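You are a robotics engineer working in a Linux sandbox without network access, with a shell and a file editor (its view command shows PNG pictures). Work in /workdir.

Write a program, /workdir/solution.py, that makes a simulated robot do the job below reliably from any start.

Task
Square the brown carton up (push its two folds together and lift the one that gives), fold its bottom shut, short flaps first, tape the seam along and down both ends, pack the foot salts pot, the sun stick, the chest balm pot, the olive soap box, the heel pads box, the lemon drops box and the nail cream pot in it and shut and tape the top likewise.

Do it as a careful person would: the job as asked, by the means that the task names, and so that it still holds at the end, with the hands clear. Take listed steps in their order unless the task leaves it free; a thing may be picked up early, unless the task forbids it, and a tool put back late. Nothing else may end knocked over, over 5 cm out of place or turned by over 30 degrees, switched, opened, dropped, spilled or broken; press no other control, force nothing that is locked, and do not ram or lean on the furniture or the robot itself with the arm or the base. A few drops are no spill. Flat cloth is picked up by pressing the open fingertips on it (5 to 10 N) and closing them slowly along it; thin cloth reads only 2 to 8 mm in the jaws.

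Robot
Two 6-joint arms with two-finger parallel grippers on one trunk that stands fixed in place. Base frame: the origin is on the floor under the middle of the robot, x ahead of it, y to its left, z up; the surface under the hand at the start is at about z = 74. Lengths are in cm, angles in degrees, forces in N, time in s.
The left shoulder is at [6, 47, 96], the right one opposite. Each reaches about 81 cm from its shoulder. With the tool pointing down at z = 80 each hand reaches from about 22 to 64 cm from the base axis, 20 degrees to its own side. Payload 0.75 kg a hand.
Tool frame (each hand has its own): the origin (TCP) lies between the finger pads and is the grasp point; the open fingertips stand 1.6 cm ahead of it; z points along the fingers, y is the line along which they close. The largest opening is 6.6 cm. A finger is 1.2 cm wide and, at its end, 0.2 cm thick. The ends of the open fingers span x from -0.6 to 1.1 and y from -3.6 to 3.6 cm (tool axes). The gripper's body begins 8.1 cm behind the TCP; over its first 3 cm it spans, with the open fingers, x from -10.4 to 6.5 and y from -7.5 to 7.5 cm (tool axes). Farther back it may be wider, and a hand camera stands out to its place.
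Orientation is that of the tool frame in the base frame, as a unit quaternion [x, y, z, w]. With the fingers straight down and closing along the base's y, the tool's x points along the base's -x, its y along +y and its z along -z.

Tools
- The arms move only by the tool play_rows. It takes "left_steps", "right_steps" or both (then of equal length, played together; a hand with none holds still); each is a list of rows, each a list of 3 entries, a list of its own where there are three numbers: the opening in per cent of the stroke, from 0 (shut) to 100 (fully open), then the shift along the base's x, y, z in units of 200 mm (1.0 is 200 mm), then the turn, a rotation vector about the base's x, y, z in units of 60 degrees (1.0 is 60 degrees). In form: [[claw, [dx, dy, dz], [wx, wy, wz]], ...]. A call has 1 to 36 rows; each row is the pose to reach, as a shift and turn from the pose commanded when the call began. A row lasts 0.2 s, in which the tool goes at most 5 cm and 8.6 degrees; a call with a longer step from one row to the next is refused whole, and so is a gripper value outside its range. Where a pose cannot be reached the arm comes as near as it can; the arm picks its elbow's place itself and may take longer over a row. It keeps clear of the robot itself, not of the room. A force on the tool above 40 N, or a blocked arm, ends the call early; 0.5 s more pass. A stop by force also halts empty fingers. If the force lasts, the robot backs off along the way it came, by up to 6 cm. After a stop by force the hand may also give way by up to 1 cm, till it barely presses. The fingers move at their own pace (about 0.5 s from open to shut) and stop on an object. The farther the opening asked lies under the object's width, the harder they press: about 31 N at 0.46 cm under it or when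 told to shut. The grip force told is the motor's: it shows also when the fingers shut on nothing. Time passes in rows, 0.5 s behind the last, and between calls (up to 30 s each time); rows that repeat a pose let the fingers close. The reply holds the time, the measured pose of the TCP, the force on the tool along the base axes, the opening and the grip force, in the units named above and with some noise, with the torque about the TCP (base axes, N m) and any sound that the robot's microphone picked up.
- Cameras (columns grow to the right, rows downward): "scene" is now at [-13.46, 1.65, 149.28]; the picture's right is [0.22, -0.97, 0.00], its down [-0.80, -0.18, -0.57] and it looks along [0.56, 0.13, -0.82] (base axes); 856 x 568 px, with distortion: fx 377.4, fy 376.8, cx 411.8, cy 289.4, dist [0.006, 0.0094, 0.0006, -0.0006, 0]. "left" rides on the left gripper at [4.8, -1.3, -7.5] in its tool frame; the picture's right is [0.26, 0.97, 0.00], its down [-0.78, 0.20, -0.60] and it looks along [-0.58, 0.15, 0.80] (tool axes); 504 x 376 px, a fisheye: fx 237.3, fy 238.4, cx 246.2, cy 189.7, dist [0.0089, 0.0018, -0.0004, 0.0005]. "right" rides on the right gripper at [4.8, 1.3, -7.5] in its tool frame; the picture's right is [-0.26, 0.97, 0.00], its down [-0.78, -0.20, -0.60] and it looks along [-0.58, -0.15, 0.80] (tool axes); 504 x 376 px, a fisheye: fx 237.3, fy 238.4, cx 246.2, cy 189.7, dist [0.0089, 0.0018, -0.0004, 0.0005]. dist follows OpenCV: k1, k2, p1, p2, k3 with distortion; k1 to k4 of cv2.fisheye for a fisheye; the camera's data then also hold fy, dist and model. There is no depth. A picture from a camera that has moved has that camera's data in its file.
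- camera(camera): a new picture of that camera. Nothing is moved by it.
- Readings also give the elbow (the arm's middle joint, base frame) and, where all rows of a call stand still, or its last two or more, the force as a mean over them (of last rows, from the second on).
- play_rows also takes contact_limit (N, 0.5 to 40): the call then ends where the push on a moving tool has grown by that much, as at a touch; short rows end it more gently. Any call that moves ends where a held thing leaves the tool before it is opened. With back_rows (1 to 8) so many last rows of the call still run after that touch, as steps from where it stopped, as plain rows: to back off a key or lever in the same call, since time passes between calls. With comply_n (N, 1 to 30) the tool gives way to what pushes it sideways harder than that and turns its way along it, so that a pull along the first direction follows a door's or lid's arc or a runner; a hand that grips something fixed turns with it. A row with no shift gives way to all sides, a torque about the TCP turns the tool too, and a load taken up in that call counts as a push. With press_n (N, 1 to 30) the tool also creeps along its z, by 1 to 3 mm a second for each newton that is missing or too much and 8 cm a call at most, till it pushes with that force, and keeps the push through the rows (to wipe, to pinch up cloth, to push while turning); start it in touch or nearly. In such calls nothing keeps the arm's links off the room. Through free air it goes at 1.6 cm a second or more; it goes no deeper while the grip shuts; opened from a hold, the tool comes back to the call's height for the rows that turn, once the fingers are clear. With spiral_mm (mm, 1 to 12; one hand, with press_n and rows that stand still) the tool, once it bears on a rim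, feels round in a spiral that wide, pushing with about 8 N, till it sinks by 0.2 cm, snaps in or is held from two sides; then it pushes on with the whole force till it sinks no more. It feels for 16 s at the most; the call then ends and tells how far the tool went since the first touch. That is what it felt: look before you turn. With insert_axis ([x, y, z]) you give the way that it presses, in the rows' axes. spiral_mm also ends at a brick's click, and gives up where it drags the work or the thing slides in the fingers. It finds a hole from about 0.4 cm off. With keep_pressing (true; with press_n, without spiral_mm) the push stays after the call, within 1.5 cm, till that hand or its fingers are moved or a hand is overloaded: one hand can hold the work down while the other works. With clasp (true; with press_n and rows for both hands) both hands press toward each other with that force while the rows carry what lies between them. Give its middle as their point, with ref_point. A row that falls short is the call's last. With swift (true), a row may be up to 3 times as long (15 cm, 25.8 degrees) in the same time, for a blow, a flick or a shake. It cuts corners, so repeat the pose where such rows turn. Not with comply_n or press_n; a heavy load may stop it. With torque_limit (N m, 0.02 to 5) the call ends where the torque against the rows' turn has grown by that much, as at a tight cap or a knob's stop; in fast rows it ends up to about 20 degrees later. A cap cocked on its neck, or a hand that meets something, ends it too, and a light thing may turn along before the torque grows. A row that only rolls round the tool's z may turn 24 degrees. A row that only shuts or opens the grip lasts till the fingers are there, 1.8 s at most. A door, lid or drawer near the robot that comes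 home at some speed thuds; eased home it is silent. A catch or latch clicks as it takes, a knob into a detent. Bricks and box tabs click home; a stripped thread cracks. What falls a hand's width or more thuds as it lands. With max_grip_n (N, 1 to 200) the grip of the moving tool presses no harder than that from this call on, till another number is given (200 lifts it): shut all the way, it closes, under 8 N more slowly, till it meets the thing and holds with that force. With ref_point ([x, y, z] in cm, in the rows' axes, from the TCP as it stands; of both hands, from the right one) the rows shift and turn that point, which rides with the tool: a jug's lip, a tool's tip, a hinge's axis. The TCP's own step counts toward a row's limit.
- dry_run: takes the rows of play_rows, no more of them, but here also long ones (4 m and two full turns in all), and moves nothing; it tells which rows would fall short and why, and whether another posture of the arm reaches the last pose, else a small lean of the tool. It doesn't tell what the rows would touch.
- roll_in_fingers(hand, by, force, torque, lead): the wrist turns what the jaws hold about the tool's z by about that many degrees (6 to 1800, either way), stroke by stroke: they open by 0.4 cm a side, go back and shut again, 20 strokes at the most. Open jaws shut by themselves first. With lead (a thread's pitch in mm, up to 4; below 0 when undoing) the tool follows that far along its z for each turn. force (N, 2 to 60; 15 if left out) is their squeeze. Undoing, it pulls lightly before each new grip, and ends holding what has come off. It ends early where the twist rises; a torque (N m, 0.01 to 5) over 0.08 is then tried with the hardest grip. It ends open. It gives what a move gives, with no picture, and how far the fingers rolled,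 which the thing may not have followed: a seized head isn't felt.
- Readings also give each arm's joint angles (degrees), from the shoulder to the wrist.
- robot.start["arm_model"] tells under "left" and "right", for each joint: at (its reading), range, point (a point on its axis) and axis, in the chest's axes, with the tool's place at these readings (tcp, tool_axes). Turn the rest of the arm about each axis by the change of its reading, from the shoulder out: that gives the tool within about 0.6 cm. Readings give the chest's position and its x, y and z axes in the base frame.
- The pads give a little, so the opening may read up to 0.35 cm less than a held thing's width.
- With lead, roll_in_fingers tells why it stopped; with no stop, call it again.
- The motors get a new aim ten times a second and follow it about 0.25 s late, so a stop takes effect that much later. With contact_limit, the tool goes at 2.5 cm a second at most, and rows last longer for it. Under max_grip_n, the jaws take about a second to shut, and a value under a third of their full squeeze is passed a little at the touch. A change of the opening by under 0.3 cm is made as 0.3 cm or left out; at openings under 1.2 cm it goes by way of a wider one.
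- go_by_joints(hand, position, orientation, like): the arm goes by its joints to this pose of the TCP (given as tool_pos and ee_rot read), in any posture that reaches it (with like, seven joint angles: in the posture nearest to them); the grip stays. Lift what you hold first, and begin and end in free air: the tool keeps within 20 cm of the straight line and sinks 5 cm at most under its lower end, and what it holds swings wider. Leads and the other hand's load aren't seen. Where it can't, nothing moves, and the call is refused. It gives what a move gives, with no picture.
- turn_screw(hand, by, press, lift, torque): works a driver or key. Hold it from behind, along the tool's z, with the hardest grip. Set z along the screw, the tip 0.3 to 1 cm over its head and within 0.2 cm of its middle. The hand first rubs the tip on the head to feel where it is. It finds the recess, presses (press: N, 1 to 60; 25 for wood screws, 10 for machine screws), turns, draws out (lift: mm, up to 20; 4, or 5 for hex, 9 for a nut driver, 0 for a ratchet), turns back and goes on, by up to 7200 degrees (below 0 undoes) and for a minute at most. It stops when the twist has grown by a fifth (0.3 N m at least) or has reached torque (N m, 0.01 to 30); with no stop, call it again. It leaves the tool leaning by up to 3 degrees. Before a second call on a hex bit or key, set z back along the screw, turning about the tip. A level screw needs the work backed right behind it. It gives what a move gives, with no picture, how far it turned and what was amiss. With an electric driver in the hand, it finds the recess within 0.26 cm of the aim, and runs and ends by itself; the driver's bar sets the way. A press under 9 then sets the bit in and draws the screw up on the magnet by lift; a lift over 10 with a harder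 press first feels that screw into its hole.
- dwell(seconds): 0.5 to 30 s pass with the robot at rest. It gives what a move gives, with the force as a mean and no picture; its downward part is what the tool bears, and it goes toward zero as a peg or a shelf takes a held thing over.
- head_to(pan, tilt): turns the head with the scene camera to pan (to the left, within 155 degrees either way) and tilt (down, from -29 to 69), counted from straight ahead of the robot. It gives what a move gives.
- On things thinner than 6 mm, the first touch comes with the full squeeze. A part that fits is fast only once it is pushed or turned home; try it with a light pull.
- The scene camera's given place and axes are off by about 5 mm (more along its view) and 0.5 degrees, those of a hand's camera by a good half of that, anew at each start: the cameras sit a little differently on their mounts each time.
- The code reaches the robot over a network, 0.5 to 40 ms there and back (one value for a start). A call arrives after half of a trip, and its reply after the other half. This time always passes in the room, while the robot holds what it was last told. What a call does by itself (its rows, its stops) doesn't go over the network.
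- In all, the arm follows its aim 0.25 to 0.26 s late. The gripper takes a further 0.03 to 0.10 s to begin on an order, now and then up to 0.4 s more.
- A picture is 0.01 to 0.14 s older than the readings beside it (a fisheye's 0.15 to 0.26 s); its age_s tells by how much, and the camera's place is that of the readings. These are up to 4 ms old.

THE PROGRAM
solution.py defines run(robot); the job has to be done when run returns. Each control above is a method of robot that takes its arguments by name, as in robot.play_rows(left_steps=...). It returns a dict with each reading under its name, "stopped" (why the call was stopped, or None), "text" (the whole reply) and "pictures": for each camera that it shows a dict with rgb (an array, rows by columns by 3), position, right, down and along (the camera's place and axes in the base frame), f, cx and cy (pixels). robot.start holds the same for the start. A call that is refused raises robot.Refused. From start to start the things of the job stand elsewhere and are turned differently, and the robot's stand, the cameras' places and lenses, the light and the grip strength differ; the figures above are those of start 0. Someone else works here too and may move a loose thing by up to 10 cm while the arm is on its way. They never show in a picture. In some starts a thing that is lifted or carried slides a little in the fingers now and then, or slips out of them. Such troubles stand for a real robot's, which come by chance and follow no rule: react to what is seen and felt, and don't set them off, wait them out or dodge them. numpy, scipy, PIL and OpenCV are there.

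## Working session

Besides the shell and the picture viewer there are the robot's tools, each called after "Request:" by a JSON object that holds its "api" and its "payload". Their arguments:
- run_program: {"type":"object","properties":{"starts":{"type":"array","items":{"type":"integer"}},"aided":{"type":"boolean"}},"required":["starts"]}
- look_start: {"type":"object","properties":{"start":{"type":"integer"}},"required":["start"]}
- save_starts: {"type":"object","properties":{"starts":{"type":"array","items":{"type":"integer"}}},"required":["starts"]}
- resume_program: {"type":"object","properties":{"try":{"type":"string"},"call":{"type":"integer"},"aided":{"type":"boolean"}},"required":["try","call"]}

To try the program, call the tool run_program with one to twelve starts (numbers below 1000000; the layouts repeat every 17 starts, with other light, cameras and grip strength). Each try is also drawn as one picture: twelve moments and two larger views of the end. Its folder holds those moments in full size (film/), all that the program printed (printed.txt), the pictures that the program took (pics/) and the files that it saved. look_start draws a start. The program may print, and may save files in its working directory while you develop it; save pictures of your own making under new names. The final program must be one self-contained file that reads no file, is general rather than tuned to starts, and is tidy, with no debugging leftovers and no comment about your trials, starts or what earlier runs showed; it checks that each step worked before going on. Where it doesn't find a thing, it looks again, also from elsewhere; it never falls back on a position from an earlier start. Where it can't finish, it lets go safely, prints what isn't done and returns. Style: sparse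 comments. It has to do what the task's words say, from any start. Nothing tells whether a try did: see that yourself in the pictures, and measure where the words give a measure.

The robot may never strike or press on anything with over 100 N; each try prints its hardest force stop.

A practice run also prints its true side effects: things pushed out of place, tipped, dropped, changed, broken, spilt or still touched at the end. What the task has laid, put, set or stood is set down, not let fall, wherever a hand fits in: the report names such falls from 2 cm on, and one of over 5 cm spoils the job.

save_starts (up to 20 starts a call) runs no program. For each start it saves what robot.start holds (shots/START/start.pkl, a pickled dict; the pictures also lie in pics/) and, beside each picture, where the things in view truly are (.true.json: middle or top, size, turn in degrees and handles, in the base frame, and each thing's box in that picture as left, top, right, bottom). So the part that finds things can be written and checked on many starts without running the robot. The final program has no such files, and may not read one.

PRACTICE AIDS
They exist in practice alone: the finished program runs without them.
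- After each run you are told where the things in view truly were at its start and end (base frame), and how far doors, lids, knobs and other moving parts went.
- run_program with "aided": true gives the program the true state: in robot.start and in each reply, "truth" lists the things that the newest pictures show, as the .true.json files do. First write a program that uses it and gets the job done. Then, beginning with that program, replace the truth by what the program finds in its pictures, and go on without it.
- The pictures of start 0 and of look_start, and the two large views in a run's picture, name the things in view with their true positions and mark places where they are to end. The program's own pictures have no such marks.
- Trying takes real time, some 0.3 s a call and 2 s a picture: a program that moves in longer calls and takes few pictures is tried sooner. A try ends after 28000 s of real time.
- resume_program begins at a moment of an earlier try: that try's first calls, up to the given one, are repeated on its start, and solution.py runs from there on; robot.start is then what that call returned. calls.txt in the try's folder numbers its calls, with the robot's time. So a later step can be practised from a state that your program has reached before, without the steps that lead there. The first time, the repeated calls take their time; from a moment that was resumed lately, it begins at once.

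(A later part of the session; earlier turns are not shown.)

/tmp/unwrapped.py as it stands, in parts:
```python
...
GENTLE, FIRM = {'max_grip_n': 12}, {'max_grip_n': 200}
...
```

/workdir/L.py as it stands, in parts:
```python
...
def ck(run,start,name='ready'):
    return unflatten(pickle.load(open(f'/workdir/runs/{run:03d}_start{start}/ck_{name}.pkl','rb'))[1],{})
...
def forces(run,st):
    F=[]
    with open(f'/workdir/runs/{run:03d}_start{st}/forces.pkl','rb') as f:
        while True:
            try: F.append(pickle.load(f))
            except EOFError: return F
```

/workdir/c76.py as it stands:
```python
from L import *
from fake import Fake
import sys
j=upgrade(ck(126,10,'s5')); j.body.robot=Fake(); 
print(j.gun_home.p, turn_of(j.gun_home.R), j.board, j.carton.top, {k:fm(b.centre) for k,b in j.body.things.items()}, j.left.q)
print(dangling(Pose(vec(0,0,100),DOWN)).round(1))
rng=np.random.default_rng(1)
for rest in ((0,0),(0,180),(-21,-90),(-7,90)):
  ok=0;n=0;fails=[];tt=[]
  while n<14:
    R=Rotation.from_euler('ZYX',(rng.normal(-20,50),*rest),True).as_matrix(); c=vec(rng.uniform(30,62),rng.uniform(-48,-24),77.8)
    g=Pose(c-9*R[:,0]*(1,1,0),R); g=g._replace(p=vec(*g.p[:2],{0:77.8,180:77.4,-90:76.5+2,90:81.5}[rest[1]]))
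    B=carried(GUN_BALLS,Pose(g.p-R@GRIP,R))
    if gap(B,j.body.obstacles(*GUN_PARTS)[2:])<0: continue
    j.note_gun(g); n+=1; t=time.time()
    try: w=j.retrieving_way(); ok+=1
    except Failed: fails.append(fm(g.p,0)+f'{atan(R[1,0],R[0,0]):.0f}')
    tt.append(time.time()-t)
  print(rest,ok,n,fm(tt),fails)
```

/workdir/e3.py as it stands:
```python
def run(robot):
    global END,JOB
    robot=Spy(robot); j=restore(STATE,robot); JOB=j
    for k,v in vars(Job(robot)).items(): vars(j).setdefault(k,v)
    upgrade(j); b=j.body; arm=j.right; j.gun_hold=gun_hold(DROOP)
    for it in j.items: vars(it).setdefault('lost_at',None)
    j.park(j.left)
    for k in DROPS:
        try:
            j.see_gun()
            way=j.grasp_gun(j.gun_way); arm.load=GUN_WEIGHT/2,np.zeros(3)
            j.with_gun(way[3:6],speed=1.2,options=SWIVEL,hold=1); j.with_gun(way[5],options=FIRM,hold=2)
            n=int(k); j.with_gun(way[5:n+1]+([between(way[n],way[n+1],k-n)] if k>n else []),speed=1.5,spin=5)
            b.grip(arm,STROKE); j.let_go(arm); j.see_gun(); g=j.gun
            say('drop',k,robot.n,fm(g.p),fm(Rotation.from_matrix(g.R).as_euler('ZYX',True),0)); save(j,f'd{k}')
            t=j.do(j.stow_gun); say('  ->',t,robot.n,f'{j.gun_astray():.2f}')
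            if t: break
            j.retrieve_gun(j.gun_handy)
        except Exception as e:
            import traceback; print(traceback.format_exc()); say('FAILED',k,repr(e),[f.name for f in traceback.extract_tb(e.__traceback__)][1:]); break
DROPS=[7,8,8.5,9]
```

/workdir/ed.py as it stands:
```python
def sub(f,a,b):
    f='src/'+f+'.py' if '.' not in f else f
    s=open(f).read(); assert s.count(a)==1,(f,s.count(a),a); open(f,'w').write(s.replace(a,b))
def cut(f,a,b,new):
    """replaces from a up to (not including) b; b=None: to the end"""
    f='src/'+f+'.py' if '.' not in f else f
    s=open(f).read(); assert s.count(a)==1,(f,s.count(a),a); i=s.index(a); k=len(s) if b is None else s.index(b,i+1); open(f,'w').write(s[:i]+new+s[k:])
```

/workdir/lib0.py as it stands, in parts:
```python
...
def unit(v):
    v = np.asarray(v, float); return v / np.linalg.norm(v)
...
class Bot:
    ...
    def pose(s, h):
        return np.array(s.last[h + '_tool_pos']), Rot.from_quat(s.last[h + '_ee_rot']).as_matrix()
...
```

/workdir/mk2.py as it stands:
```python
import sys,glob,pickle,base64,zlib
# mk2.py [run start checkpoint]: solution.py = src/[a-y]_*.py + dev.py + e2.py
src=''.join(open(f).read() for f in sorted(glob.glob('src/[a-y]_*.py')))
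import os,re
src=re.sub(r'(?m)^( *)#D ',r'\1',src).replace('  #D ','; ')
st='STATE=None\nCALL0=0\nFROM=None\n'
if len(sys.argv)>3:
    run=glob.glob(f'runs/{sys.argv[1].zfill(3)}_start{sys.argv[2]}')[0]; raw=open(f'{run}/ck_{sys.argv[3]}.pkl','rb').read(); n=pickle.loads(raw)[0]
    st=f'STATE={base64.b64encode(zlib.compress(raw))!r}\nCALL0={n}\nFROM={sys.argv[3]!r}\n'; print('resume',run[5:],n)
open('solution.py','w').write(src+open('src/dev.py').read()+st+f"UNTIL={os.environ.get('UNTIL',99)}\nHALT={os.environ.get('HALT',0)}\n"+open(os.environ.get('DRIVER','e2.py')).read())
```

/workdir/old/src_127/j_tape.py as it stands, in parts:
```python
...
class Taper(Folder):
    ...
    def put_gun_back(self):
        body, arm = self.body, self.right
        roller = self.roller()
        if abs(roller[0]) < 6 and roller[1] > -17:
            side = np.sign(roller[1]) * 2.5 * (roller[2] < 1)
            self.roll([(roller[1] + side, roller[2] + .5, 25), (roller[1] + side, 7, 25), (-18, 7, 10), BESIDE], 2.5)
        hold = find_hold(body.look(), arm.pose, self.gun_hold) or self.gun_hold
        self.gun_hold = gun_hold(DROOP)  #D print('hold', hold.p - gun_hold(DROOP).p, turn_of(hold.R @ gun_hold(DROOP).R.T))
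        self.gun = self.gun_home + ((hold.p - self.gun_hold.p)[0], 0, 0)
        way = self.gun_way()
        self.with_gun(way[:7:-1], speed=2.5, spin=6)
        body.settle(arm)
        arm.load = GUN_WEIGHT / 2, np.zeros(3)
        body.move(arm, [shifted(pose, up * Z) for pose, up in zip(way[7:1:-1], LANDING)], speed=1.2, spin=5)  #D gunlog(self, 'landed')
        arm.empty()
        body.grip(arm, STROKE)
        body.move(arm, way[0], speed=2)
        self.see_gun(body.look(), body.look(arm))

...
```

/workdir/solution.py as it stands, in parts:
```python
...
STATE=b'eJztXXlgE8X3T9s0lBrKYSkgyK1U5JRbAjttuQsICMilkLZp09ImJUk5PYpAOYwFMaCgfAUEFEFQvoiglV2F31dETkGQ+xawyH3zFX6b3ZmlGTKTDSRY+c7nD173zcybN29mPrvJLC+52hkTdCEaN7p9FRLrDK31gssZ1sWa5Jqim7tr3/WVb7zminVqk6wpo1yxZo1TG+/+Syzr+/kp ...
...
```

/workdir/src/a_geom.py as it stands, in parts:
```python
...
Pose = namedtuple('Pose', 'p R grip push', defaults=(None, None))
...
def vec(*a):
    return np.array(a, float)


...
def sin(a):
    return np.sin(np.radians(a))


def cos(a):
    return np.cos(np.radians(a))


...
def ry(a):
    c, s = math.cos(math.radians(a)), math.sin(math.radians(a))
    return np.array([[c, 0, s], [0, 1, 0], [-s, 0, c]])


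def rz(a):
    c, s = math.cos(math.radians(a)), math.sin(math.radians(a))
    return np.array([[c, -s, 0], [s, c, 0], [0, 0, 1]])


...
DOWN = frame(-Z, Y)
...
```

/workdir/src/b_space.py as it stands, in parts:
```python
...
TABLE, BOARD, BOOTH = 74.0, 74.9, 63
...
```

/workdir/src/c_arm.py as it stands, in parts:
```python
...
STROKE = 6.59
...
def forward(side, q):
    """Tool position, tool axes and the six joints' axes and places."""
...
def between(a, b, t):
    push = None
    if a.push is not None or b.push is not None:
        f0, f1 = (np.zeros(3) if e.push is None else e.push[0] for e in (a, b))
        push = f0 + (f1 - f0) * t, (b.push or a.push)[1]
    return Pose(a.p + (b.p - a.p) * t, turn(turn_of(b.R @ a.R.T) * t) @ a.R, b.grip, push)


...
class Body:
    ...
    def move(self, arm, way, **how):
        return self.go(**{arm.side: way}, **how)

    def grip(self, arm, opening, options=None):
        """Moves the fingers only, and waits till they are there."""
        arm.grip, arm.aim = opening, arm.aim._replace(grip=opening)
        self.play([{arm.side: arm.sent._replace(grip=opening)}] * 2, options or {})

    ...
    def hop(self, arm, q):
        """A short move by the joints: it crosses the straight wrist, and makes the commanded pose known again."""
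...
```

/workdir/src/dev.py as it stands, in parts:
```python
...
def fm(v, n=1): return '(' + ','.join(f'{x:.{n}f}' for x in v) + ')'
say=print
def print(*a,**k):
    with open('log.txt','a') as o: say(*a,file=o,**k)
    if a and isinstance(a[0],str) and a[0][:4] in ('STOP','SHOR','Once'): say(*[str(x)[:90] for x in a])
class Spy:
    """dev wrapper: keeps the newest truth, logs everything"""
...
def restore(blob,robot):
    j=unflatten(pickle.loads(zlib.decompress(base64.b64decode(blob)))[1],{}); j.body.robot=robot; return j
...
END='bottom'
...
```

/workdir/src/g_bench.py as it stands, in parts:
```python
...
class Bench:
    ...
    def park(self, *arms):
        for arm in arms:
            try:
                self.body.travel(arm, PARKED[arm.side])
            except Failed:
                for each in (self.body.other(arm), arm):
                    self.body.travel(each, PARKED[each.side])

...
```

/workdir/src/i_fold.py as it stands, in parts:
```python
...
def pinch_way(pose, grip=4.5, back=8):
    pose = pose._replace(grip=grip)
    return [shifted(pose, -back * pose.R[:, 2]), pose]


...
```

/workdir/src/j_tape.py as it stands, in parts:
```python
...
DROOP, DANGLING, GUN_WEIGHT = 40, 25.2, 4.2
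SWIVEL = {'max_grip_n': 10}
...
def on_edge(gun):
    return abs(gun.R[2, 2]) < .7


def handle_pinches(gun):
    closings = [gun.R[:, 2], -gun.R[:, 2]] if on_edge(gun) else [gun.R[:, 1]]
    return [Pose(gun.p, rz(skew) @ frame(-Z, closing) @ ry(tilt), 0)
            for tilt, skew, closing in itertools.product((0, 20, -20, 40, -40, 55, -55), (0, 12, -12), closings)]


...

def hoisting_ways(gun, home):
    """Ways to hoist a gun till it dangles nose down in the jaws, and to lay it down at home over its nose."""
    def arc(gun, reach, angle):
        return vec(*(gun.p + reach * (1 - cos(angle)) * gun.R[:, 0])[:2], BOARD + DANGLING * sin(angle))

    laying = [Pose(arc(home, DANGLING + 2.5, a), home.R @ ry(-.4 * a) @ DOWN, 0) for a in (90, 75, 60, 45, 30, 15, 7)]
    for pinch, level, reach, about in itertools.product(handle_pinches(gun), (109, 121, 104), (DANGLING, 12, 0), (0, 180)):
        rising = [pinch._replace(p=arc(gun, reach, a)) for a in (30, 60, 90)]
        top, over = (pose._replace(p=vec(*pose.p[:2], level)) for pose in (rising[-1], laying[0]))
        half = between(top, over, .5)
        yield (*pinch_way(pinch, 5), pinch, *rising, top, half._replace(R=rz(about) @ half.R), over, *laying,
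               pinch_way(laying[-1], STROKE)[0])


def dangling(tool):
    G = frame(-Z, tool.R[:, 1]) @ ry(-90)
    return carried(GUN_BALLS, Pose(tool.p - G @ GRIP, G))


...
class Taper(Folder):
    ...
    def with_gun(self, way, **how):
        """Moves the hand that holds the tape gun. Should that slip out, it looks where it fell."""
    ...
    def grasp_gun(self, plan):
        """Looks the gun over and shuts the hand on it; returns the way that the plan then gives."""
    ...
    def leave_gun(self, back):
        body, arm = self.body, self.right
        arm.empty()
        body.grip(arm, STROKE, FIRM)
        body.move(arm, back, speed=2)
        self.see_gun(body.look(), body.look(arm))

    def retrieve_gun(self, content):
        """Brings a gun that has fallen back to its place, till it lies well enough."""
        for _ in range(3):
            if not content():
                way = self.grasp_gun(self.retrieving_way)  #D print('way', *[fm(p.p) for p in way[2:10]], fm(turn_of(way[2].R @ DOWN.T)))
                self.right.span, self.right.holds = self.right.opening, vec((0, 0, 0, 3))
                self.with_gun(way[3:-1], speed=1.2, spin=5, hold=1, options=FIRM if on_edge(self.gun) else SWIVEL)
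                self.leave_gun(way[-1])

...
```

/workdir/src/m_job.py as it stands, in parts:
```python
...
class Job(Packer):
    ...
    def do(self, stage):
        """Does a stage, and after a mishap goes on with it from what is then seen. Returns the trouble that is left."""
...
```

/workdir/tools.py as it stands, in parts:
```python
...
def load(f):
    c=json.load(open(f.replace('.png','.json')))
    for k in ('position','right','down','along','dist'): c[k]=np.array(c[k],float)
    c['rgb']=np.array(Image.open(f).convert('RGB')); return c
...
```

```bash
cd /workdir && cat runs/131_start10/log.txt; sed -n '460,515p' runs/131_start10/calls.txt | cut -c1-120; cat pm.py; ls runs/131_start10/pics | tail -50 | tr '\n' ' '
```

```text
443 gun (32.6,-38.8,77.8) (-2,0,0) astray 0.60 true [31.2, -39.2, 77.8] [40.6, -37.9, 77.8] -2.0 0
449 gun (32.6,-38.9,77.8) (-3,0,0) astray 0.60 true [31.2, -39.2, 77.8] [40.6, -37.9, 77.8] -2.0 0
461 gun (27.3,-31.2,77.8) (-24,0,0) astray 1.90 true [25.9, -31.4, 77.8] [35.1, -33.7, 77.8] -24.0 0
463 gun (27.3,-31.2,77.8) (-24,0,0) astray 1.90 true [25.9, -31.4, 77.8] [35.1, -33.7, 77.8] -24.0 0
469 gun (27.4,-31.4,77.8) (-25,0,0) astray 1.85 true [25.9, -31.4, 77.8] [35.1, -33.7, 77.8] -24.0 0
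way (27.4,-31.4,77.8) (28.9,-32.1,87.5) (32.9,-33.9,96.7) (38.3,-36.4,100.1) (38.3,-36.4,109.0) (50.8,-38.2,109.0) (63.3,-40.1,109.0) (63.3,-40.1,100.1) (0.0,0.0,-24.7)
STOP 472 stopped in row 7 (right hand): the held thing left the tool; the commanded pose is now the measured one
480 gun (27.3,-30.6,77.8) (-28,0,0) astray 1.93 true [25.9, -30.8, 77.8] [35.0, -33.6, 77.8] -28.0 0
496 seen (35.0,-13.8,42.2,0.4,90.0,90.0,90.0,90.0) 88 | a=90 bb=52 fb=52 lb=87 rb=87 C[28.3, -19.2, 87.5] y-48.0 t90
Once more: the tape gun slipped.
498 gun (27.3,-30.6,77.8) (-28,0,0) astray 1.94 true [25.9, -30.8, 77.8] [35.0, -33.6, 77.8] -28.0 0
504 gun (27.5,-30.8,77.8) (-28,0,0) astray 1.88 true [25.9, -30.8, 77.8] [35.0, -33.6, 77.8] -28.0 0
way (27.5,-30.8,77.8) (28.9,-31.5,87.5) (32.8,-33.6,96.7) (38.1,-36.4,100.1) (38.1,-36.4,109.0) (50.7,-38.2,109.0) (63.3,-40.1,109.0) (63.3,-40.1,100.1) (0.0,0.0,-16.2)
STOP 509 stopped in row 7 (right hand): the held thing left the tool; the commanded pose is now the measured one
537 seen (35.0,-13.8,42.2,0.3,90.0,90.0,90.0,90.0) 86 | a=90 bb=52 fb=52 lb=87 rb=87 C[28.3, -19.2, 87.5] y-48.0 t90
Once more: the tape gun is not to be seen.
558 seen (35.0,-13.8,42.2,0.1,90.0,90.0,90.0,90.0) 88 | a=90 bb=52 fb=52 lb=87 rb=87 C[28.3, -19.2, 87.5] y-48.0 t90
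Once more: the tape gun is not to be seen.
460 693.2 s camera
461 693.7 s camera
462 694.5 s camera
463 694.9 s camera
464 699.2 s play_rows
465 699.9 s play_rows
466 700.6 s play_rows
467 701.4 s play_rows
468 701.7 s camera
469 702.2 s camera
470 704.9 s play_rows
471 706.4 s play_rows
472 708.9 s play_rows
473 709.8 s play_rows
474 711.0 s play_rows
475 712.1 s play_rows
476 715.9 s play_rows
477 716.7 s go_by_joints
478 717.4 s play_rows
479 717.8 s camera
480 718.2 s camera
481 719.4 s play_rows
482 720.5 s play_rows
483 721.7 s play_rows
484 722.4 s go_by_joints
485 723.2 s play_rows
486 723.9 s play_rows
487 725.1 s play_rows
488 728.2 s play_rows
489 729.0 s play_rows
490 731.9 s play_rows
491 732.7 s play_rows
492 735.9 s play_rows
493 736.6 s play_rows
494 737.0 s camera
495 737.4 s camera
496 737.8 s camera
497 738.8 s camera
498 739.2 s camera
499 743.8 s play_rows
500 744.5 s play_rows
501 745.2 s play_rows
502 746.0 s play_rows
503 746.3 s camera
504 746.8 s camera
505 749.6 s play_rows
506 750.5 s play_rows
507 758.3 s play_rows
508 766.5 s play_rows
509 769.4 s play_rows
510 770.3 s play_rows
511 771.5 s play_rows
512 772.6 s play_rows
513 775.8 s play_rows
514 776.5 s go_by_joints
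515 777.3 s play_rows
# pm.py run start n1 n2 ...: montage of a run's own pictures (pics/)
from PIL import Image, ImageDraw
import sys,glob
d=glob.glob(f'runs/{sys.argv[1]}_start{sys.argv[2]}')[0]; ims=[]
for n in sys.argv[3:]:
    f=glob.glob(f'{d}/pics/{n.zfill(3)}_*.png')[0]; im=Image.open(f).convert('RGB')
    if 'scene' in f: im=im.crop((280,120,700,433))
    im=im.resize((504,376)); ImageDraw.Draw(im).text((4,4),f.split('/')[-1],fill='yellow'); ims.append(im)
c=min(3,len(ims)); M=Image.new('RGB',(504*c,376*((len(ims)+c-1)//c)))
for i,im in enumerate(ims): M.paste(im,(504*(i%c),376*(i//c)))
M.save('v/a.png')
543_scene.json 543_scene.png 544_left.json 544_left.png 545_right.json 545_right.png 546_scene.json 546_scene.png 547_right.json 547_right.png 552_scene.json 552_scene.png 553_right.json 553_right.png 565_scene.json 565_scene.png 566_right.json 566_right.png 569_scene.json 569_scene.png 570_right.json 570_right.png 584_scene.json 584_scene.png 585_left.json 585_left.png 586_right.json 586_right.png 587_scene.json 587_scene.png 588_right.json 588_right.png 591_scene.json 591_scene.png 592_right.json 592_right.png 605_scene.json 605_scene.png 606_left.json 606_left.png 607_right.json 607_right.png 608_scene.json 608_scene.png 609_right.json 609_right.png 612_scene.json 612_scene.png 613_right.json 613_right.png 
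```

View /workdir/runs/131_start10/film.png

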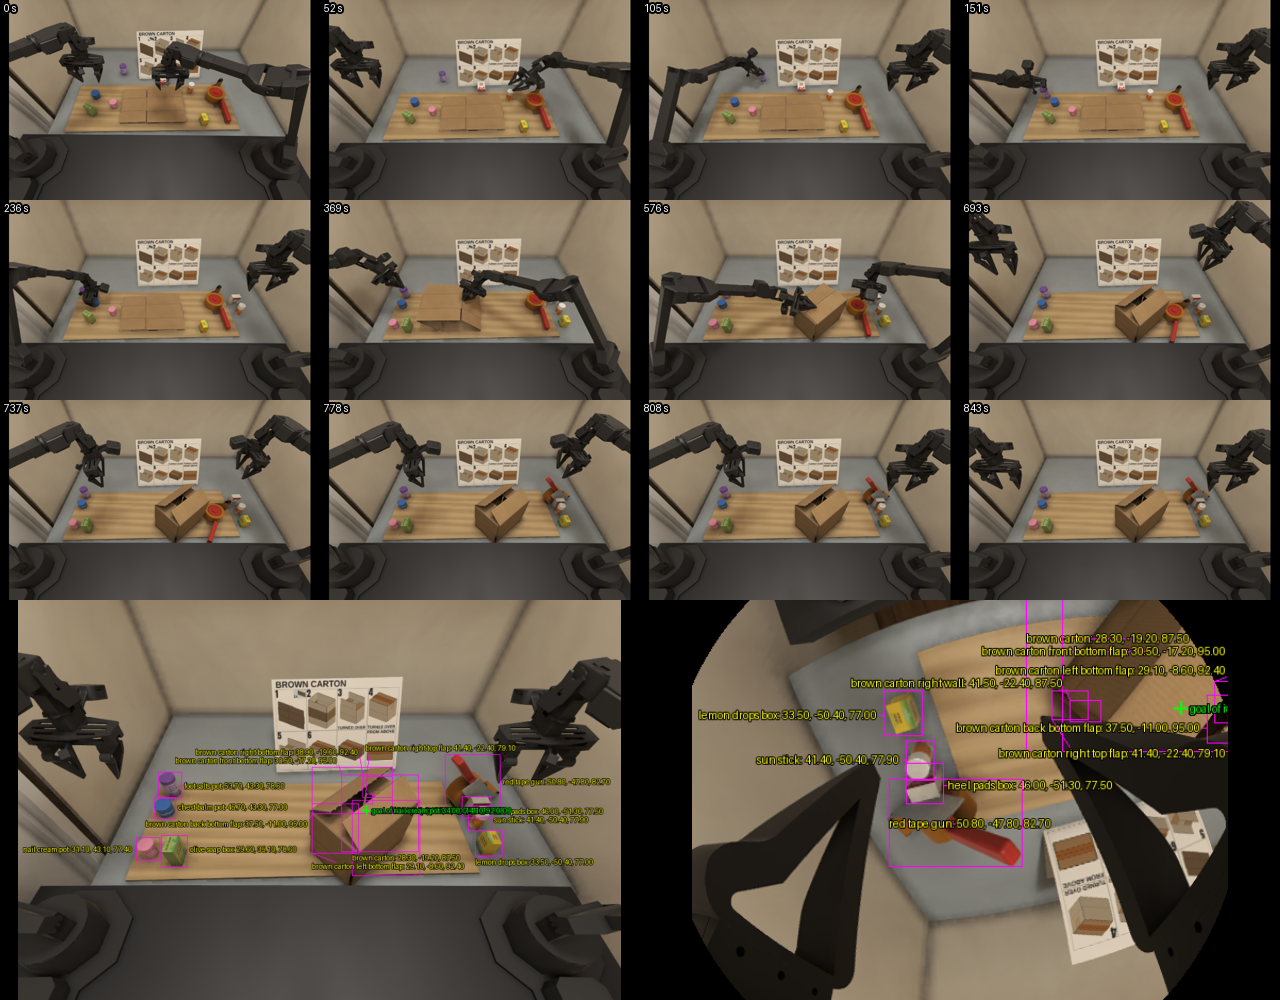

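```bash
cd /workdir && cat > e4.py <<'EOF'
def run(robot):
    global END,JOB
    robot=Spy(robot); j=restore(STATE,robot); JOB=j
    b=j.body; arm=j.right
    way=j.grasp_gun(j.retrieving_way)
    for i,P in enumerate(way[3:-1]):
        for Q in ([between(arm.aim,P,.4),P] if i==0 else [P]):
            ok=b.move(arm,Q,speed=1.2,spin=5,options={'max_grip_n':GRIPN}); r=robot.last; robot.tag=str(i); robot.camera(camera='scene'); t=robot.T.get('red tape gun')
            if t:
                h,c=vec(*t['handles'][0]),vec(*t['centre']); d=unit(c-h)
                print(i,ok,fm(arm.pose.p),'err',fm(arm.pose.p-Q.p),f"o{arm.opening:.2f} g{r['right_grip_force']}",'h',fm((h-arm.pose.p)),'dir',fm(d,2),r['right_ft_force'],*b.sounds); b.sounds=[]
            if not ok: return
    j.leave_gun(way[-1])
GRIPN=10
EOF
DRIVER=e4.py python mk2.py 131 10 d7
```

```text
resume 131_start10 461
```

Request:
{"api": "resume_program", "payload": {"try": "131_start10", "call": 461, "aided": true}}

```text
start 10: the program ran to its end; ended at 708 s after 12 calls; force stops 0; side effects: none; picture: runs/132_start10/film.png
truly, at the start (base frame, cm): foot salts pot middle [70.1, 21.8, 77.7], turned 72.0 degrees; brown carton inside top [36.7, 8.5, 82.7], turned -89.0 degrees; sun stick middle [51.7, -22.4, 78.8], turned -165.0 degrees; chest balm pot middle [47.2, 36.0, 77.0], turned 31.0 degrees; olive soap box middle [34.9, 35.7, 78.6], turned -119.0 degrees; heel pads box middle [61.7, -5.1, 76.3], turned -89.0 degrees; lemon drops box middle [29.6, -26.9, 77.9], turned 7.0 degrees; nail cream pot middle [39.9, 23.8, 77.4], turned -113.0 degrees; brown carton back bottom flap middle [32.6, -6.6, 76.0], turned to 0.0 degrees (shut 90.0, open 0.0); brown carton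 back wall middle [41.5, -6.4, 76.0], turned to 178.0 degrees (shut 90.0, open 0.0); packing board middle [41.3, 1.1, 74.4], turned -89.0 degrees; brown carton front bottom flap middle [32.2, 8.4, 75.1], turned to 0.0 degrees (shut 90.0, open 0.0); brown carton back top flap middle [50.4, -6.2, 76.0], turned to 0.0 degrees (shut 90.0, open 0.0); brown carton left bottom flap middle [32.5, 11.9, 75.7], turned to 0.0 degrees (shut 90.0, open 0.0); brown carton left wall middle [41.0, 12.1, 75.7], turned to 2.0 degrees (shut 90.0, open 0.0); brown carton front top flap middle [50.0, 8.8, 75.1], turned to 0.0 degrees (shut 90.0, open 0.0)
truly, at the end (base frame, cm): brown carton middle [28.3, -19.2, 87.5], turned -48.0 degrees; foot salts pot middle [53.7, 43.3, 78.6], turned 135.0 degrees; brown carton inside top [34.0, -14.1, 92.0], turned -48.0 degrees; sun stick middle [41.4, -50.4, 77.9], turned -165.0 degrees; chest balm pot middle [45.7, 43.3, 77.0], turned 121.0 degrees; olive soap box middle [29.6, 35.1, 78.6], turned -1.0 degrees; heel pads box middle [49.1, -50.0, 77.5], turned 92.0 degrees; lemon drops box middle [33.5, -50.4, 77.0], turned 180.0 degrees; nail cream pot middle [31.1, 43.1, 77.4], turned 8.0 degrees; red tape gun middle [33.8, -33.8, 77.8], turned -27.0 degrees; brown carton front bottom flap middle [30.5, -17.2, 95.0], turned to 51.9 degrees (shut 90.0, open 0.0); brown carton right wall middle [41.5, -22.4, 87.5], turned to 89.9 degrees (shut 90.0, open 0.0); brown carton right bottom flap middle [38.9, -19.6, 92.4], turned to 87.1 degrees (shut 90.0, open 0.0); brown carton front top flap middle [28.3, -19.2, 78.7], turned to 1.1 degrees (shut 90.0, open 0.0); brown carton right top flap middle [41.4, -22.4, 79.1], turned to -0.0 degrees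 (shut 90.0, open 0.0); brown carton left bottom flap middle [29.1, -8.6, 92.4], turned to 87.1 degrees (shut 90.0, open 0.0)
truly, parts that move: brown carton back bottom flap turns from 90 (shut) to 0 (open) degrees: 0 at the start, 0 to 51.9 on the way, 51.9 at the end; brown carton back wall turns from 90 (shut) to 0 (open) degrees: 178 at the start, 90.1 to 178 on the way, 90.1 at the end; brown carton front bottom flap turns from 90 (shut) to 0 (open) degrees: 0 at the start, 0 to 52 on the way, 51.9 at the end; brown carton back top flap turns from 90 (shut) to 0 (open) degrees: 0 at the start, -0.1 to 0 on the way, -0.1 at the end; brown carton left bottom flap turns from 90 (shut) to 0 (open) degrees: 0 at the start, 0 to 87.1 on the way, 87.1 at the end; brown carton left wall turns from 90 (shut) to 0 (open) degrees: 2 at the start, 2 to 89.9 on the way, 89.9 at the end; brown carton front top flap turns from 90 (shut) to 0 (open) degrees: 0 at the start, 0 to 1.1 on the way, 1.1 at the end; brown carton right bottom flap turns from 90 (shut) to 0 (open) degrees: 87.1 at the start, 87.1 to 87.1 on the way, 87.1 at the end
STOP 472 stopped in row 5 (right hand): the held thing left the tool; the commanded pose is now the
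```

```bash
cd /workdir && cat runs/132_start10/log.txt
```

```text
467 gun (27.4,-31.4,77.8) (-25,0,0) astray 1.86 true [25.9, -31.4, 77.8] [35.1, -33.7, 77.8] -24.0 0
0 True (28.8,-31.1,84.4) err (0.7,0.5,2.7) o2.21 g10.0 h (-2.2,0.2,-2.8) dir (0.94,-0.29,-0.18) [0.8, 0.6, -8.5]
STOP 472 stopped in row 5 (right hand): the held thing left the tool; the commanded pose is now the measured one
0 False (29.4,-31.4,89.4) err (0.5,0.6,1.9) o0.00 g13.1 h (-4.7,0.3,-11.6) dir (0.96,-0.28,0.00) [0.6, 0.4, 0.2]
```

```bash
cd /workdir && cat > c78.py <<'EOF'
from L import *
import sys
f=open(glob.glob(f'runs/{sys.argv[1]}_start{sys.argv[2]}')[0]+'/forces.pkl','rb')
while True:
    try: n,st,row=pickle.load(f)
    except EOFError: break
    if int(sys.argv[3])<=n<=int(sys.argv[4]):
      for h,q,d,F,T,push in row:
        if h=='right': print(n,fm(forward(h,q)[0]),fm(q),fm(d),fm(F),fm(T,2),bool(st))
EOF
python c78.py 132 10 460 475; echo; python c78.py 131 10 444 464;  echo; python c78.py 131 10 499 510; python -c "
from L import *
j=ck(131,10,'d7'); print(j.right.offset, j.right.bias, j.right.load)"
```

```text
462 (26.9,-31.4,88.5) (34.2,-4.4,131.1,3.9,58.0,60.9) (-25.1,1.2,-43.2,8.3,37.1,-140.4) (5.9,4.0,-0.5) (-0.05,0.19,-0.03) False
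463 (26.9,-31.4,88.5) (34.2,-4.4,131.1,3.9,58.0,61.0) (0.9,0.8,5.7,-1.6,-8.7,-1.2) (4.0,2.1,-1.2) (-0.02,0.06,-0.02) False
464 (26.9,-31.4,88.5) (34.2,-4.4,131.1,3.9,58.0,61.0) (0.9,0.8,5.7,-1.6,-8.7,-1.2) (4.4,3.3,-1.9) (0.00,0.06,-0.01) False
465 (26.9,-31.4,88.6) (34.2,-4.5,131.1,3.8,58.0,61.0) (0.9,0.9,5.7,-1.5,-8.7,-1.2) (3.9,3.1,-1.5) (-0.04,0.04,0.06) False
468 (27.1,-31.9,80.8) (33.8,7.9,136.0,3.7,41.2,61.0) (1.3,-11.5,0.8,-1.4,8.1,-1.2) (1.3,1.2,3.7) (-0.16,0.15,0.10) False
469 (27.0,-31.9,80.7) (33.8,7.9,136.3,3.8,40.7,60.5) (0.5,4.2,4.0,-1.5,-9.7,-0.7) (0.9,1.0,4.1) (0.01,0.25,0.01) False
470 (27.6,-32.0,84.4) (32.6,2.2,133.5,3.8,49.3,59.0) (1.7,9.9,6.8,-1.5,-18.3,0.8) (0.8,0.6,-8.5) (0.07,-0.07,0.03) False
472 (28.3,-32.2,89.4) (31.3,-4.1,128.8,3.6,60.3,58.3) (1.8,7.8,8.9,-1.3,-19.9,-0.1) (0.6,0.4,0.2) (-0.08,0.02,0.04) True

444 (36.8,-38.8,89.4) (13.7,2.8,120.0,2.3,59.4,-160.5) (-4.6,-6.0,-31.3,9.9,35.7,81.0) (1.0,0.5,3.4) (0.02,0.25,-0.04) False
445 (36.8,-38.8,89.4) (13.7,2.8,120.0,2.3,59.3,-160.5) (-0.9,2.8,3.8,0.0,-5.1,-4.1) (0.8,-0.4,3.2) (0.01,0.27,-0.08) False
446 (35.7,-39.4,86.9) (13.0,4.0,124.3,2.4,54.3,-164.1) (-0.2,1.6,-0.5,-0.1,-0.1,-0.5) (1.6,0.7,3.4) (-0.11,0.16,0.07) False
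447 (35.9,-39.6,86.6) (12.6,4.9,123.9,2.6,54.2,-164.6) (-1.1,2.7,3.7,0.2,-5.0,-3.9) (-5.8,-1.2,0.2) (-0.05,0.07,0.04) False
450 (35.1,-40.0,78.3) (12.4,16.2,129.8,3.0,36.7,-165.0) (-1.2,-7.8,-3.6,-0.1,12.5,-3.9) (1.6,0.9,3.6) (-0.09,0.18,0.04) False
451 (35.2,-40.0,78.2) (12.5,16.3,129.8,2.4,36.4,-164.6) (-1.4,5.1,1.2,0.5,-4.5,-4.3) (-3.3,-0.5,3.0) (0.19,-0.40,0.10) False
452 (36.5,-36.8,89.4) (17.3,3.9,118.8,2.1,60.3,-144.6) (-6.2,17.5,12.2,0.8,-28.4,-24.3) (1.1,0.8,-7.8) (0.07,-0.12,-0.03) False
453 (36.5,-36.8,89.4) (17.3,3.9,118.8,2.1,60.5,-144.1) (-1.0,0.9,3.0,0.8,-4.5,-4.4) (-0.9,-0.2,-8.0) (0.06,-0.01,0.03) False
454 (37.3,-34.5,94.2) (10.7,13.9,99.8,18.9,89.3,-142.8) (5.6,-9.1,22.0,-16.0,-33.3,-5.7) (-6.8,-1.6,-2.9) (-0.28,-0.29,0.03) False
455 (37.3,-34.3,94.4) (10.8,14.0,99.5,19.4,89.7,-142.8) (-1.4,1.8,3.8,0.4,-3.9,-6.0) (-6.4,-0.2,-1.1) (-0.01,-0.23,-0.05) False
456 (37.3,-34.3,94.4) (10.8,14.0,99.5,19.4,89.8,-142.8) (-1.4,1.8,3.8,0.4,-4.0,-6.0) (-6.5,-0.2,-1.5) (0.02,-0.23,-0.04) False
457 (38.3,-34.4,98.9) (10.3,13.0,91.8,19.5,98.3,-140.8) (-0.9,2.8,11.5,0.3,-12.5,-8.0) (0.9,0.6,-4.3) (0.05,-0.21,-0.07) False
458 (39.9,-36.5,111.5) (11.3,0.7,79.2,10.7,101.5,-74.2) (-2.5,12.1,17.0,8.8,-6.8,-72.6) (0.4,-0.1,-2.9) (0.01,0.24,0.06) False
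459 (40.0,-36.6,111.7) (11.3,0.7,78.9,10.4,101.5,-73.9) (-2.2,-3.9,9.0,1.8,-6.4,-5.6) (-0.3,-0.2,-4.5) (0.10,-0.18,0.00) False
464 (27.0,-31.4,88.6) (34.1,-4.3,130.9,3.9,58.2,60.6) (-25.0,1.1,-43.0,8.3,36.9,-140.1) (6.3,3.2,-1.3) (-0.06,0.18,0.01) False

499 (26.0,-31.6,85.0) (36.1,-1.0,135.8,2.5,49.4,52.0) (-27.0,-0.9,-47.9,10.0,45.7,-131.9) (0.8,0.4,3.5) (-0.12,0.20,0.07) False
500 (26.0,-31.6,85.0) (36.1,-1.0,135.8,2.5,49.4,52.0) (0.1,-0.7,0.2,-0.2,0.0,0.4) (1.9,1.3,2.2) (-0.07,0.10,0.04) False
501 (26.2,-31.4,86.1) (36.1,-3.4,135.9,2.6,49.8,52.6) (0.1,1.7,0.1,-0.3,-0.4,-0.2) (6.0,4.3,-3.6) (0.14,-0.14,0.00) False
502 (26.0,-31.6,85.4) (36.2,-2.2,136.1,2.4,49.4,51.8) (-0.1,-2.4,-0.0,-0.1,0.6,0.9) (0.2,1.6,4.0) (-0.13,0.21,-0.01) False
505 (26.5,-32.0,78.0) (35.2,11.7,139.3,2.2,32.0,51.5) (0.8,-14.2,-3.3,-0.0,17.4,0.4) (0.9,0.6,4.2) (-0.16,0.16,0.06) False
506 (26.5,-32.1,77.9) (35.0,11.7,139.4,2.1,32.0,53.0) (0.2,0.1,0.0,0.1,-0.6,-1.2) (0.8,0.3,0.2) (0.16,-0.19,-0.13) False
507 (41.3,-37.7,108.0) (14.9,0.0,86.1,-0.2,92.2,28.7) (20.3,11.8,53.3,2.4,-60.8,23.1) (-7.0,-1.8,-7.8) (-0.03,0.33,0.00) False
508 (51.7,-40.6,98.5) (10.0,5.8,101.0,-6.5,48.2,13.7) (4.7,-6.1,-16.3,6.0,43.6,14.9) (4.6,0.2,8.1) (-0.65,-0.35,0.15) False
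509 (44.9,-40.1,93.7) (11.8,1.5,114.2,-4.5,47.7,17.8) (-2.1,4.3,-13.1,-1.3,1.1,-1.3) (-0.5,0.4,0.9) (-0.12,0.12,0.01) True
510 (44.9,-39.9,93.7) (12.0,1.5,114.2,-4.6,47.7,18.1) (-0.3,-0.6,-0.2,-0.0,0.0,-0.4) (0.0,1.4,1.0) (0.06,0.07,-0.04) False
[ 1.61  0.52 -0.96 -2.48 -2.44  1.17] [0. 0. 0. 0. 0. 0.] None
```

```bash
cd /workdir && cat > e1tmp.py <<'EOF'
from ed import *
f='src/j_tape.py'
cut(f,"def hoisting_ways(","def dangling(",'''def hoisting_ways(gun, home):
    """Ways to hoist a gun till it dangles nose down in the jaws, lay it down with its nose ahead and slide it home."""
    def arc(lying, ahead, reach, angle):
        return vec(*(lying.p + (ahead - reach * cos(angle)) * lying.R[:, 0])[:2], BOARD + DANGLING * sin(angle))

    laying = [Pose(arc(home, DANGLING, DANGLING + 4, a), home.R @ ry(-min(a, 45)) @ DOWN, 0) for a in (78, 68, 58, 45, 30, 10)]
    laying += pinch_way(Pose(home.p, home.R @ DOWN), 0, .8)
    for pinch, level, ahead, about in itertools.product(handle_pinches(gun), (109, 121, 104), (DANGLING, 12, 0), (0, 180)):
        rising = [pinch._replace(p=arc(gun, ahead, ahead, a)) for a in (30, 60, 90)]
        top = pinch._replace(p=vec(*rising[-1].p[:2], level))
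        over = Pose(vec(*laying[0].p[:2], level), home.R @ ry(-10) @ DOWN, 0)
        half = between(top, over, .5)
        yield (*pinch_way(pinch, 5), pinch, *rising, top, half._replace(R=rz(about) @ half.R), over, *laying,
               pinch_way(laying[-1], STROKE)[0])


''')
sub(f,"""                self.with_gun(way[3:-1], speed=1.2, spin=5, hold=1, options=FIRM if on_edge(self.gun) else SWIVEL)
""","""                if not on_edge(self.gun):
                    self.with_gun(way[3:9], speed=1.2, spin=5, options=SWIVEL)
                    way = way[5:]
                self.with_gun(way[3:-1], speed=1, spin=4, hold=1, options=FIRM)
""")
sub(f,"body.grip(arm, STROKE, FIRM)","body.grip(arm, STROKE)")
sub('e4.py',"    way=j.grasp_gun","    b.hop(arm,arm.joints); way=j.grasp_gun")
sub('e4.py',"{'max_grip_n':GRIPN}","SWIVEL if i<6 else FIRM")
EOF
python e1tmp.py && rm e1tmp.py && python c76.py | tail -4 && DRIVER=e4.py python mk2.py 131 10 d7
```

```text
(0, 0) 12 14 (2.4,0.1,0.1,0.3,0.0,0.6,0.1,2.1,0.1,0.0,1.5,0.0,0.6,0.1) ['(51,-44,78)-3', '(36,-29,78)-35']
(0, 180) 9 14 (2.4,1.3,2.3,2.1,2.6,2.4,2.1,2.4,2.4,2.1,2.6,2.6,2.3,2.4) ['(40,-28,77)7', '(30,-29,77)-46', '(59,-16,77)-77', '(28,-25,77)-56', '(56,-25,77)-54']
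(-21, -90) 12 14 (0.1,0.1,0.1,0.1,0.1,0.3,0.1,0.1,0.1,0.2,0.2,0.0,0.2,0.2) ['(43,-45,78)8', '(31,-30,78)9']
(-7, 90) 13 14 (0.2,0.1,0.3,0.2,0.1,0.1,0.0,0.1,0.1,0.1,0.1,0.2,0.2,0.2) ['(51,-32,82)-80']
resume 131_start10 461
```

Request:
{"api": "resume_program", "payload": {"try": "131_start10", "call": 461, "aided": true}}

```text
start 10: the program ran to its end; ended at 736 s after 42 calls; force stops 0; side effects: none; picture: runs/133_start10/film.png
truly, at the start (base frame, cm): foot salts pot middle [70.1, 21.8, 77.7], turned 72.0 degrees; brown carton inside top [36.7, 8.5, 82.7], turned -89.0 degrees; sun stick middle [51.7, -22.4, 78.8], turned -165.0 degrees; chest balm pot middle [47.2, 36.0, 77.0], turned 31.0 degrees; olive soap box middle [34.9, 35.7, 78.6], turned -119.0 degrees; heel pads box middle [61.7, -5.1, 76.3], turned -89.0 degrees; lemon drops box middle [29.6, -26.9, 77.9], turned 7.0 degrees; nail cream pot middle [39.9, 23.8, 77.4], turned -113.0 degrees; brown carton back bottom flap middle [32.6, -6.6, 76.0], turned to 0.0 degrees (shut 90.0, open 0.0); brown carton back wall middle [41.5, -6.4, 76.0], turned to 178.0 degrees (shut 90.0, open 0.0); packing board middle [41.3, 1.1, 74.4], turned -89.0 degrees; brown carton front bottom flap middle [32.2, 8.4, 75.1], turned to 0.0 degrees (shut 90.0, open 0.0); brown carton back top flap middle [50.4, -6.2, 76.0], turned to 0.0 degrees (shut 90.0, open 0.0); brown carton left bottom flap middle [32.5, 11.9, 75.7], turned to 0.0 degrees (shut 90.0, open 0.0); brown carton left wall middle [41.0, 12.1, 75.7], turned to 2.0 degrees (shut 90.0, open 0.0); brown carton front top flap middle [50.0, 8.8, 75.1], turned to 0.0 degrees (shut 90.0, open 0.0)
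truly, at the end (base frame, cm): brown carton middle [28.3, -19.2, 87.5], turned -48.0 degrees; foot salts pot middle [53.7, 43.3, 78.6], turned 135.0 degrees; sun stick middle [41.4, -50.4, 77.9], turned -165.0 degrees; chest balm pot middle [45.7, 43.3, 77.0], turned 121.0 degrees; olive soap box middle [29.6, 35.1, 78.6], turned -1.0 degrees; heel pads box middle [49.1, -50.0, 77.5], turned 92.0 degrees; lemon drops box middle [33.5, -50.4, 77.0], turned 180.0 degrees; nail cream pot middle [31.1, 43.1, 77.4], turned 8.0 degrees; red tape gun middle [43.7, -37.8, 77.8], turned -2.0 degrees; brown carton right wall middle [41.5, -22.4, 87.5], turned to 89.9 degrees (shut 90.0, open 0.0); brown carton right top flap middle [41.4, -22.4, 79.1], turned to -0.0 degrees (shut 90.0, open 0.0); brown carton right bottom flap middle [38.9, -19.6, 92.4], turned to 87.1 degrees (shut 90.0, open 0.0); brown carton front top flap middle [28.3, -19.2, 78.7], turned to 1.1 degrees (shut 90.0, open 0.0); brown carton front bottom flap middle [30.5, -17.2, 95.0], turned to 51.9 degrees (shut 90.0, open 0.0); brown carton back bottom flap middle [37.5, -11.0, 95.0], turned to 51.9 degrees (shut 90.0, open 0.0); brown carton back wall middle [39.7, -9.0, 87.5], turned to 90.1 degrees (shut 90.0, open 0.0)
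truly, parts that move: brown carton back bottom flap turns from 90 (shut) to 0 (open) degrees: 0 at the start, 0 to 51.9 on the way, 51.9 at the end; brown carton back wall turns from 90 (shut) to 0 (open) degrees: 178 at the start, 90.1 to 178 on the way, 90.1 at the end; brown carton front bottom flap turns from 90 (shut) to 0 (open) degrees: 0 at the start, 0 to 52 on the way, 51.9 at the end; brown carton back top flap turns from 90 (shut) to 0 (open) degrees: 0 at the start, -0.1 to 0 on the way, -0.1 at the end; brown carton left bottom flap turns from 90 (shut) to 0 (open) degrees: 0 at the start, 0 to 87.1 on the way, 87.1 at the end; brown carton left wall turns from 90 (shut) to 0 (open) degrees: 2 at the start, 2 to 89.9 on the way, 89.9 at the end; brown carton front top flap turns from 90 (shut) to 0 (open) degrees: 0 at the start, 0 to 1.1 on the way, 1.1 at the end; brown carton right bottom flap turns from 90 (shut) to 0 (open) degrees: 87.1 at the start, 87.1 to 87.1 on the way, 87.1 at the end
```

```bash
cd /workdir && cat runs/133_start10/log.txt
```

```text
467 gun (27.4,-31.4,77.8) (-25,0,0) astray 1.86 true [25.9, -31.4, 77.8] [35.1, -33.7, 77.8] -24.0 0
0 True (28.0,-31.6,81.8) err (-0.0,0.1,0.1) o2.21 g10.5 h (-1.4,-0.1,-0.2) dir (0.96,-0.24,-0.16) [0.3, 0.3, -8.8]
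0 True (28.7,-32.2,87.5) err (-0.1,-0.1,0.0) o2.21 g10.3 h (-1.1,-0.2,-0.2) dir (0.89,-0.21,-0.40) [0.7, 0.7, -8.8]
1 True (32.6,-33.8,96.5) err (-0.3,0.1,-0.2) o2.21 g10.4 h (-0.8,-0.4,-0.6) dir (0.60,-0.09,-0.79) [0.8, 1.4, -7.1]
2 True (38.0,-36.3,99.9) err (-0.3,0.1,-0.2) o2.21 g10.5 h (-0.7,-0.5,-1.0) dir (0.33,0.02,-0.95) [-6.1, -1.6, -6.2]
3 True (38.1,-36.4,108.7) err (-0.2,0.0,-0.3) o2.18 g10.0 h (-0.6,-0.6,-1.4) dir (0.05,0.17,-0.98) [-3.3, -0.6, -8.4]
4 True (46.4,-38.0,108.7) err (-0.1,0.1,-0.3) o2.18 g9.8 h (-0.5,-0.5,-1.3) dir (0.11,0.16,-0.98) [-8.2, -1.7, -9.7]
5 True (54.4,-39.6,108.6) err (-0.4,0.2,-0.4) o2.18 g9.8 h (-0.4,-0.5,-1.3) dir (0.10,0.16,-0.98) [-12.8, -1.6, -10.4]
6 True (54.5,-39.4,98.6) err (-0.3,0.3,-0.9) o2.18 g30.3 h (0.2,-0.7,-1.0) dir (0.38,0.16,-0.91) [10.8, 1.9, -5.2]
7 True (49.7,-39.4,98.0) err (-0.2,0.3,-0.3) o2.18 g30.4 h (0.2,-0.5,-0.9) dir (0.50,0.16,-0.85) [9.7, 2.0, -2.0]
8 True (45.3,-39.3,96.3) err (-0.0,0.2,0.0) o2.18 g30.0 h (0.2,-0.4,-0.8) dir (0.62,0.14,-0.77) [7.8, 2.1, -0.5]
9 True (40.2,-39.2,93.0) err (0.1,0.1,0.2) o2.18 g30.6 h (0.1,-0.5,-0.7) dir (0.76,0.15,-0.63) [8.8, 0.9, -1.1]
10 True (35.5,-39.1,87.6) err (-0.0,0.0,0.1) o2.18 g30.7 h (-0.4,-0.3,-0.6) dir (0.91,0.15,-0.40) [1.3, 0.1, 0.6]
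11 True (32.3,-39.0,79.4) err (0.2,0.1,0.1) o2.18 g30.8 h (-1.0,-0.2,-0.5) dir (0.99,0.15,-0.04) [-4.0, -1.0, 0.9]
12 True (35.5,-38.9,78.8) err (-0.1,0.2,0.2) o2.18 g30.4 h (-1.2,-0.3,-0.4) dir (0.99,0.15,-0.03) [-7.0, -0.8, 1.6]
13 True (35.5,-39.0,78.1) err (-0.1,0.1,0.3) o2.18 g30.6 h (-1.3,-0.2,-0.3) dir (0.99,0.15,0.00) [-7.5, -1.8, 7.8]
503 gun (35.9,-38.9,77.8) (-2,0,0) astray 0.07 true [34.2, -39.2, 77.8] [43.7, -37.8, 77.8] -2.0 0
```

```bash
cd /workdir && python - <<'EOF'
from ed import *
sub('e3.py',"    j.park(j.left)\n","    b.hop(arm,arm.joints); b.hop(j.left,j.left.joints); j.park(j.left); say(j.do(j.stow_gun))\n")
sub('e3.py',"DROPS=[7,8,8.5,9]","DROPS=[8,8.3,8.6,9,6.5]")
EOF
DRIVER=e3.py python mk2.py 131 10 d7
```

```text
resume 131_start10 461
```

Request:
{"api": "resume_program", "payload": {"try": "131_start10", "call": 461, "aided": true}}

```text
start 10: the program ran to its end; ended at 770 s after 49 calls; force stops 0; side effects: none; picture: runs/134_start10/film.png
truly, at the start (base frame, cm): foot salts pot middle [70.1, 21.8, 77.7], turned 72.0 degrees; brown carton inside top [36.7, 8.5, 82.7], turned -89.0 degrees; sun stick middle [51.7, -22.4, 78.8], turned -165.0 degrees; chest balm pot middle [47.2, 36.0, 77.0], turned 31.0 degrees; olive soap box middle [34.9, 35.7, 78.6], turned -119.0 degrees; heel pads box middle [61.7, -5.1, 76.3], turned -89.0 degrees; lemon drops box middle [29.6, -26.9, 77.9], turned 7.0 degrees; nail cream pot middle [39.9, 23.8, 77.4], turned -113.0 degrees; brown carton back bottom flap middle [32.6, -6.6, 76.0], turned to 0.0 degrees (shut 90.0, open 0.0); brown carton back wall middle [41.5, -6.4, 76.0], turned to 178.0 degrees (shut 90.0, open 0.0); packing board middle [41.3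, 1.1, 74.4], turned -89.0 degrees; brown carton front bottom flap middle [32.2, 8.4, 75.1], turned to 0.0 degrees (shut 90.0, open 0.0); brown carton back top flap middle [50.4, -6.2, 76.0], turned to 0.0 degrees (shut 90.0, open 0.0); brown carton left bottom flap middle [32.5, 11.9, 75.7], turned to 0.0 degrees (shut 90.0, open 0.0); brown carton left wall middle [41.0, 12.1, 75.7], turned to 2.0 degrees (shut 90.0, open 0.0); brown carton front top flap middle [50.0, 8.8, 75.1], turned to 0.0 degrees (shut 90.0, open 0.0)
truly, at the end (base frame, cm): brown carton middle [26.5, -6.8, 87.5], turned -35.0 degrees; foot salts pot middle [53.7, 43.3, 78.6], turned 135.0 degrees; brown carton inside top [30.9, -0.5, 92.0], turned -35.0 degrees; sun stick middle [41.4, -50.4, 77.9], turned -165.0 degrees; chest balm pot middle [45.7, 43.3, 77.0], turned 121.0 degrees; olive soap box middle [29.6, 35.1, 78.6], turned -1.0 degrees; heel pads box middle [49.1, -50.0, 77.5], turned 92.0 degrees; lemon drops box middle [33.5, -50.4, 77.0], turned 180.0 degrees; nail cream pot middle [31.1, 43.1, 77.4], turned 8.0 degrees; brown carton front bottom flap middle [28.3, -4.3, 95.0], turned to 52.0 degrees (shut 90.0, open 0.0); brown carton back bottom flap middle [33.6, 3.4, 95.0], turned to 51.7 degrees (shut 90.0, open 0.0); brown carton right bottom flap middle [37.0, -4.7, 92.4], turned to 87.1 degrees (shut 90.0, open 0.0); brown carton left bottom flap middle [24.9, 3.7, 92.4], turned to 87.1 degrees (shut 90.0, open 0.0); brown carton back wall middle [35.4, 5.8, 87.5], turned to 90.1 degrees (shut 90.0, open 0.0); brown carton right wall middle [40.1, -6.9, 87.5], turned to 89.9 degrees (shut 90.0, open 0.0); brown carton left wall middle [21.8, 5.9, 87.5], turned to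 89.9 degrees (shut 90.0, open 0.0)
truly, parts that move: brown carton back bottom flap turns from 90 (shut) to 0 (open) degrees: 0 at the start, 0 to 51.9 on the way, 51.7 at the end; brown carton back wall turns from 90 (shut) to 0 (open) degrees: 178 at the start, 90.1 to 178 on the way, 90.1 at the end; brown carton front bottom flap turns from 90 (shut) to 0 (open) degrees: 0 at the start, 0 to 52 on the way, 52 at the end; brown carton back top flap turns from 90 (shut) to 0 (open) degrees: 0 at the start, -0.1 to 0 on the way, -0.1 at the end; brown carton left bottom flap turns from 90 (shut) to 0 (open) degrees: 0 at the start, 0 to 87.1 on the way, 87.1 at the end; brown carton left wall turns from 90 (shut) to 0 (open) degrees: 2 at the start, 2 to 89.9 on the way, 89.9 at the end; brown carton front top flap turns from 90 (shut) to 0 (open) degrees: 0 at the start, 0 to 1.1 on the way, 0.5 at the end; brown carton right bottom flap turns from 90 (shut) to 0 (open) degrees: 87.1 at the start, 87.1 to 87.1 on the way, 87.1 at the end
None
FAILED 8 Failed('the tape gun is not to be seen') ['see_gun', 'note_gun']
```

```bash
cd /workdir && cat runs/134_start10/log.txt | cut -c1-200
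```

```text
469 gun (27.3,-31.2,77.8) (-24,0,0) astray 1.91 true [25.9, -31.4, 77.8] [35.1, -33.7, 77.8] -24.0 0
474 gun (27.5,-31.4,77.8) (-25,0,0) astray 1.85 true [25.9, -31.4, 77.8] [35.1, -33.7, 77.8] -24.0 0
way (27.5,-31.4,77.8) (28.9,-32.1,87.5) (32.9,-33.9,96.7) (38.4,-36.4,100.1) (38.4,-36.4,109.0) (46.6,-38.1,109.0) (54.8,-39.8,109.0) (54.8,-39.8,99.5) (0.0,0.0,-24.8)
484 gun (35.8,-39.1,77.8) (-3,0,0) astray 0.03 true [34.1, -39.4, 77.8] [43.5, -38.1, 77.8] -2.0 0
488 gun (35.5,-39.0,77.8) (-3,0,0) astray 0.02 true [34.1, -39.4, 77.8] [43.5, -38.1, 77.8] -2.0 0
494 gun (35.5,-39.1,77.8) (-3,0,0) astray 0.03 true [34.1, -39.4, 77.8] [43.5, -38.1, 77.8] -2.0 0
Traceback (most recent call last):
  File "solution.py", line 2727, in run
    b.grip(arm,STROKE); j.let_go(arm); j.see_gun(); g=j.gun
                                       ~~~~~~~~~^^
  File "solution.py", line 2166, in see_gun
    self.note_gun(gun); gunseen(self)
    ~~~~~~~~~~~~~^^^^^
  File "solution.py", line 1321, in note_gun
    raise Failed('the tape gun is not to be seen')
<run_path>.Failed: the tape gun is not to be seen
```

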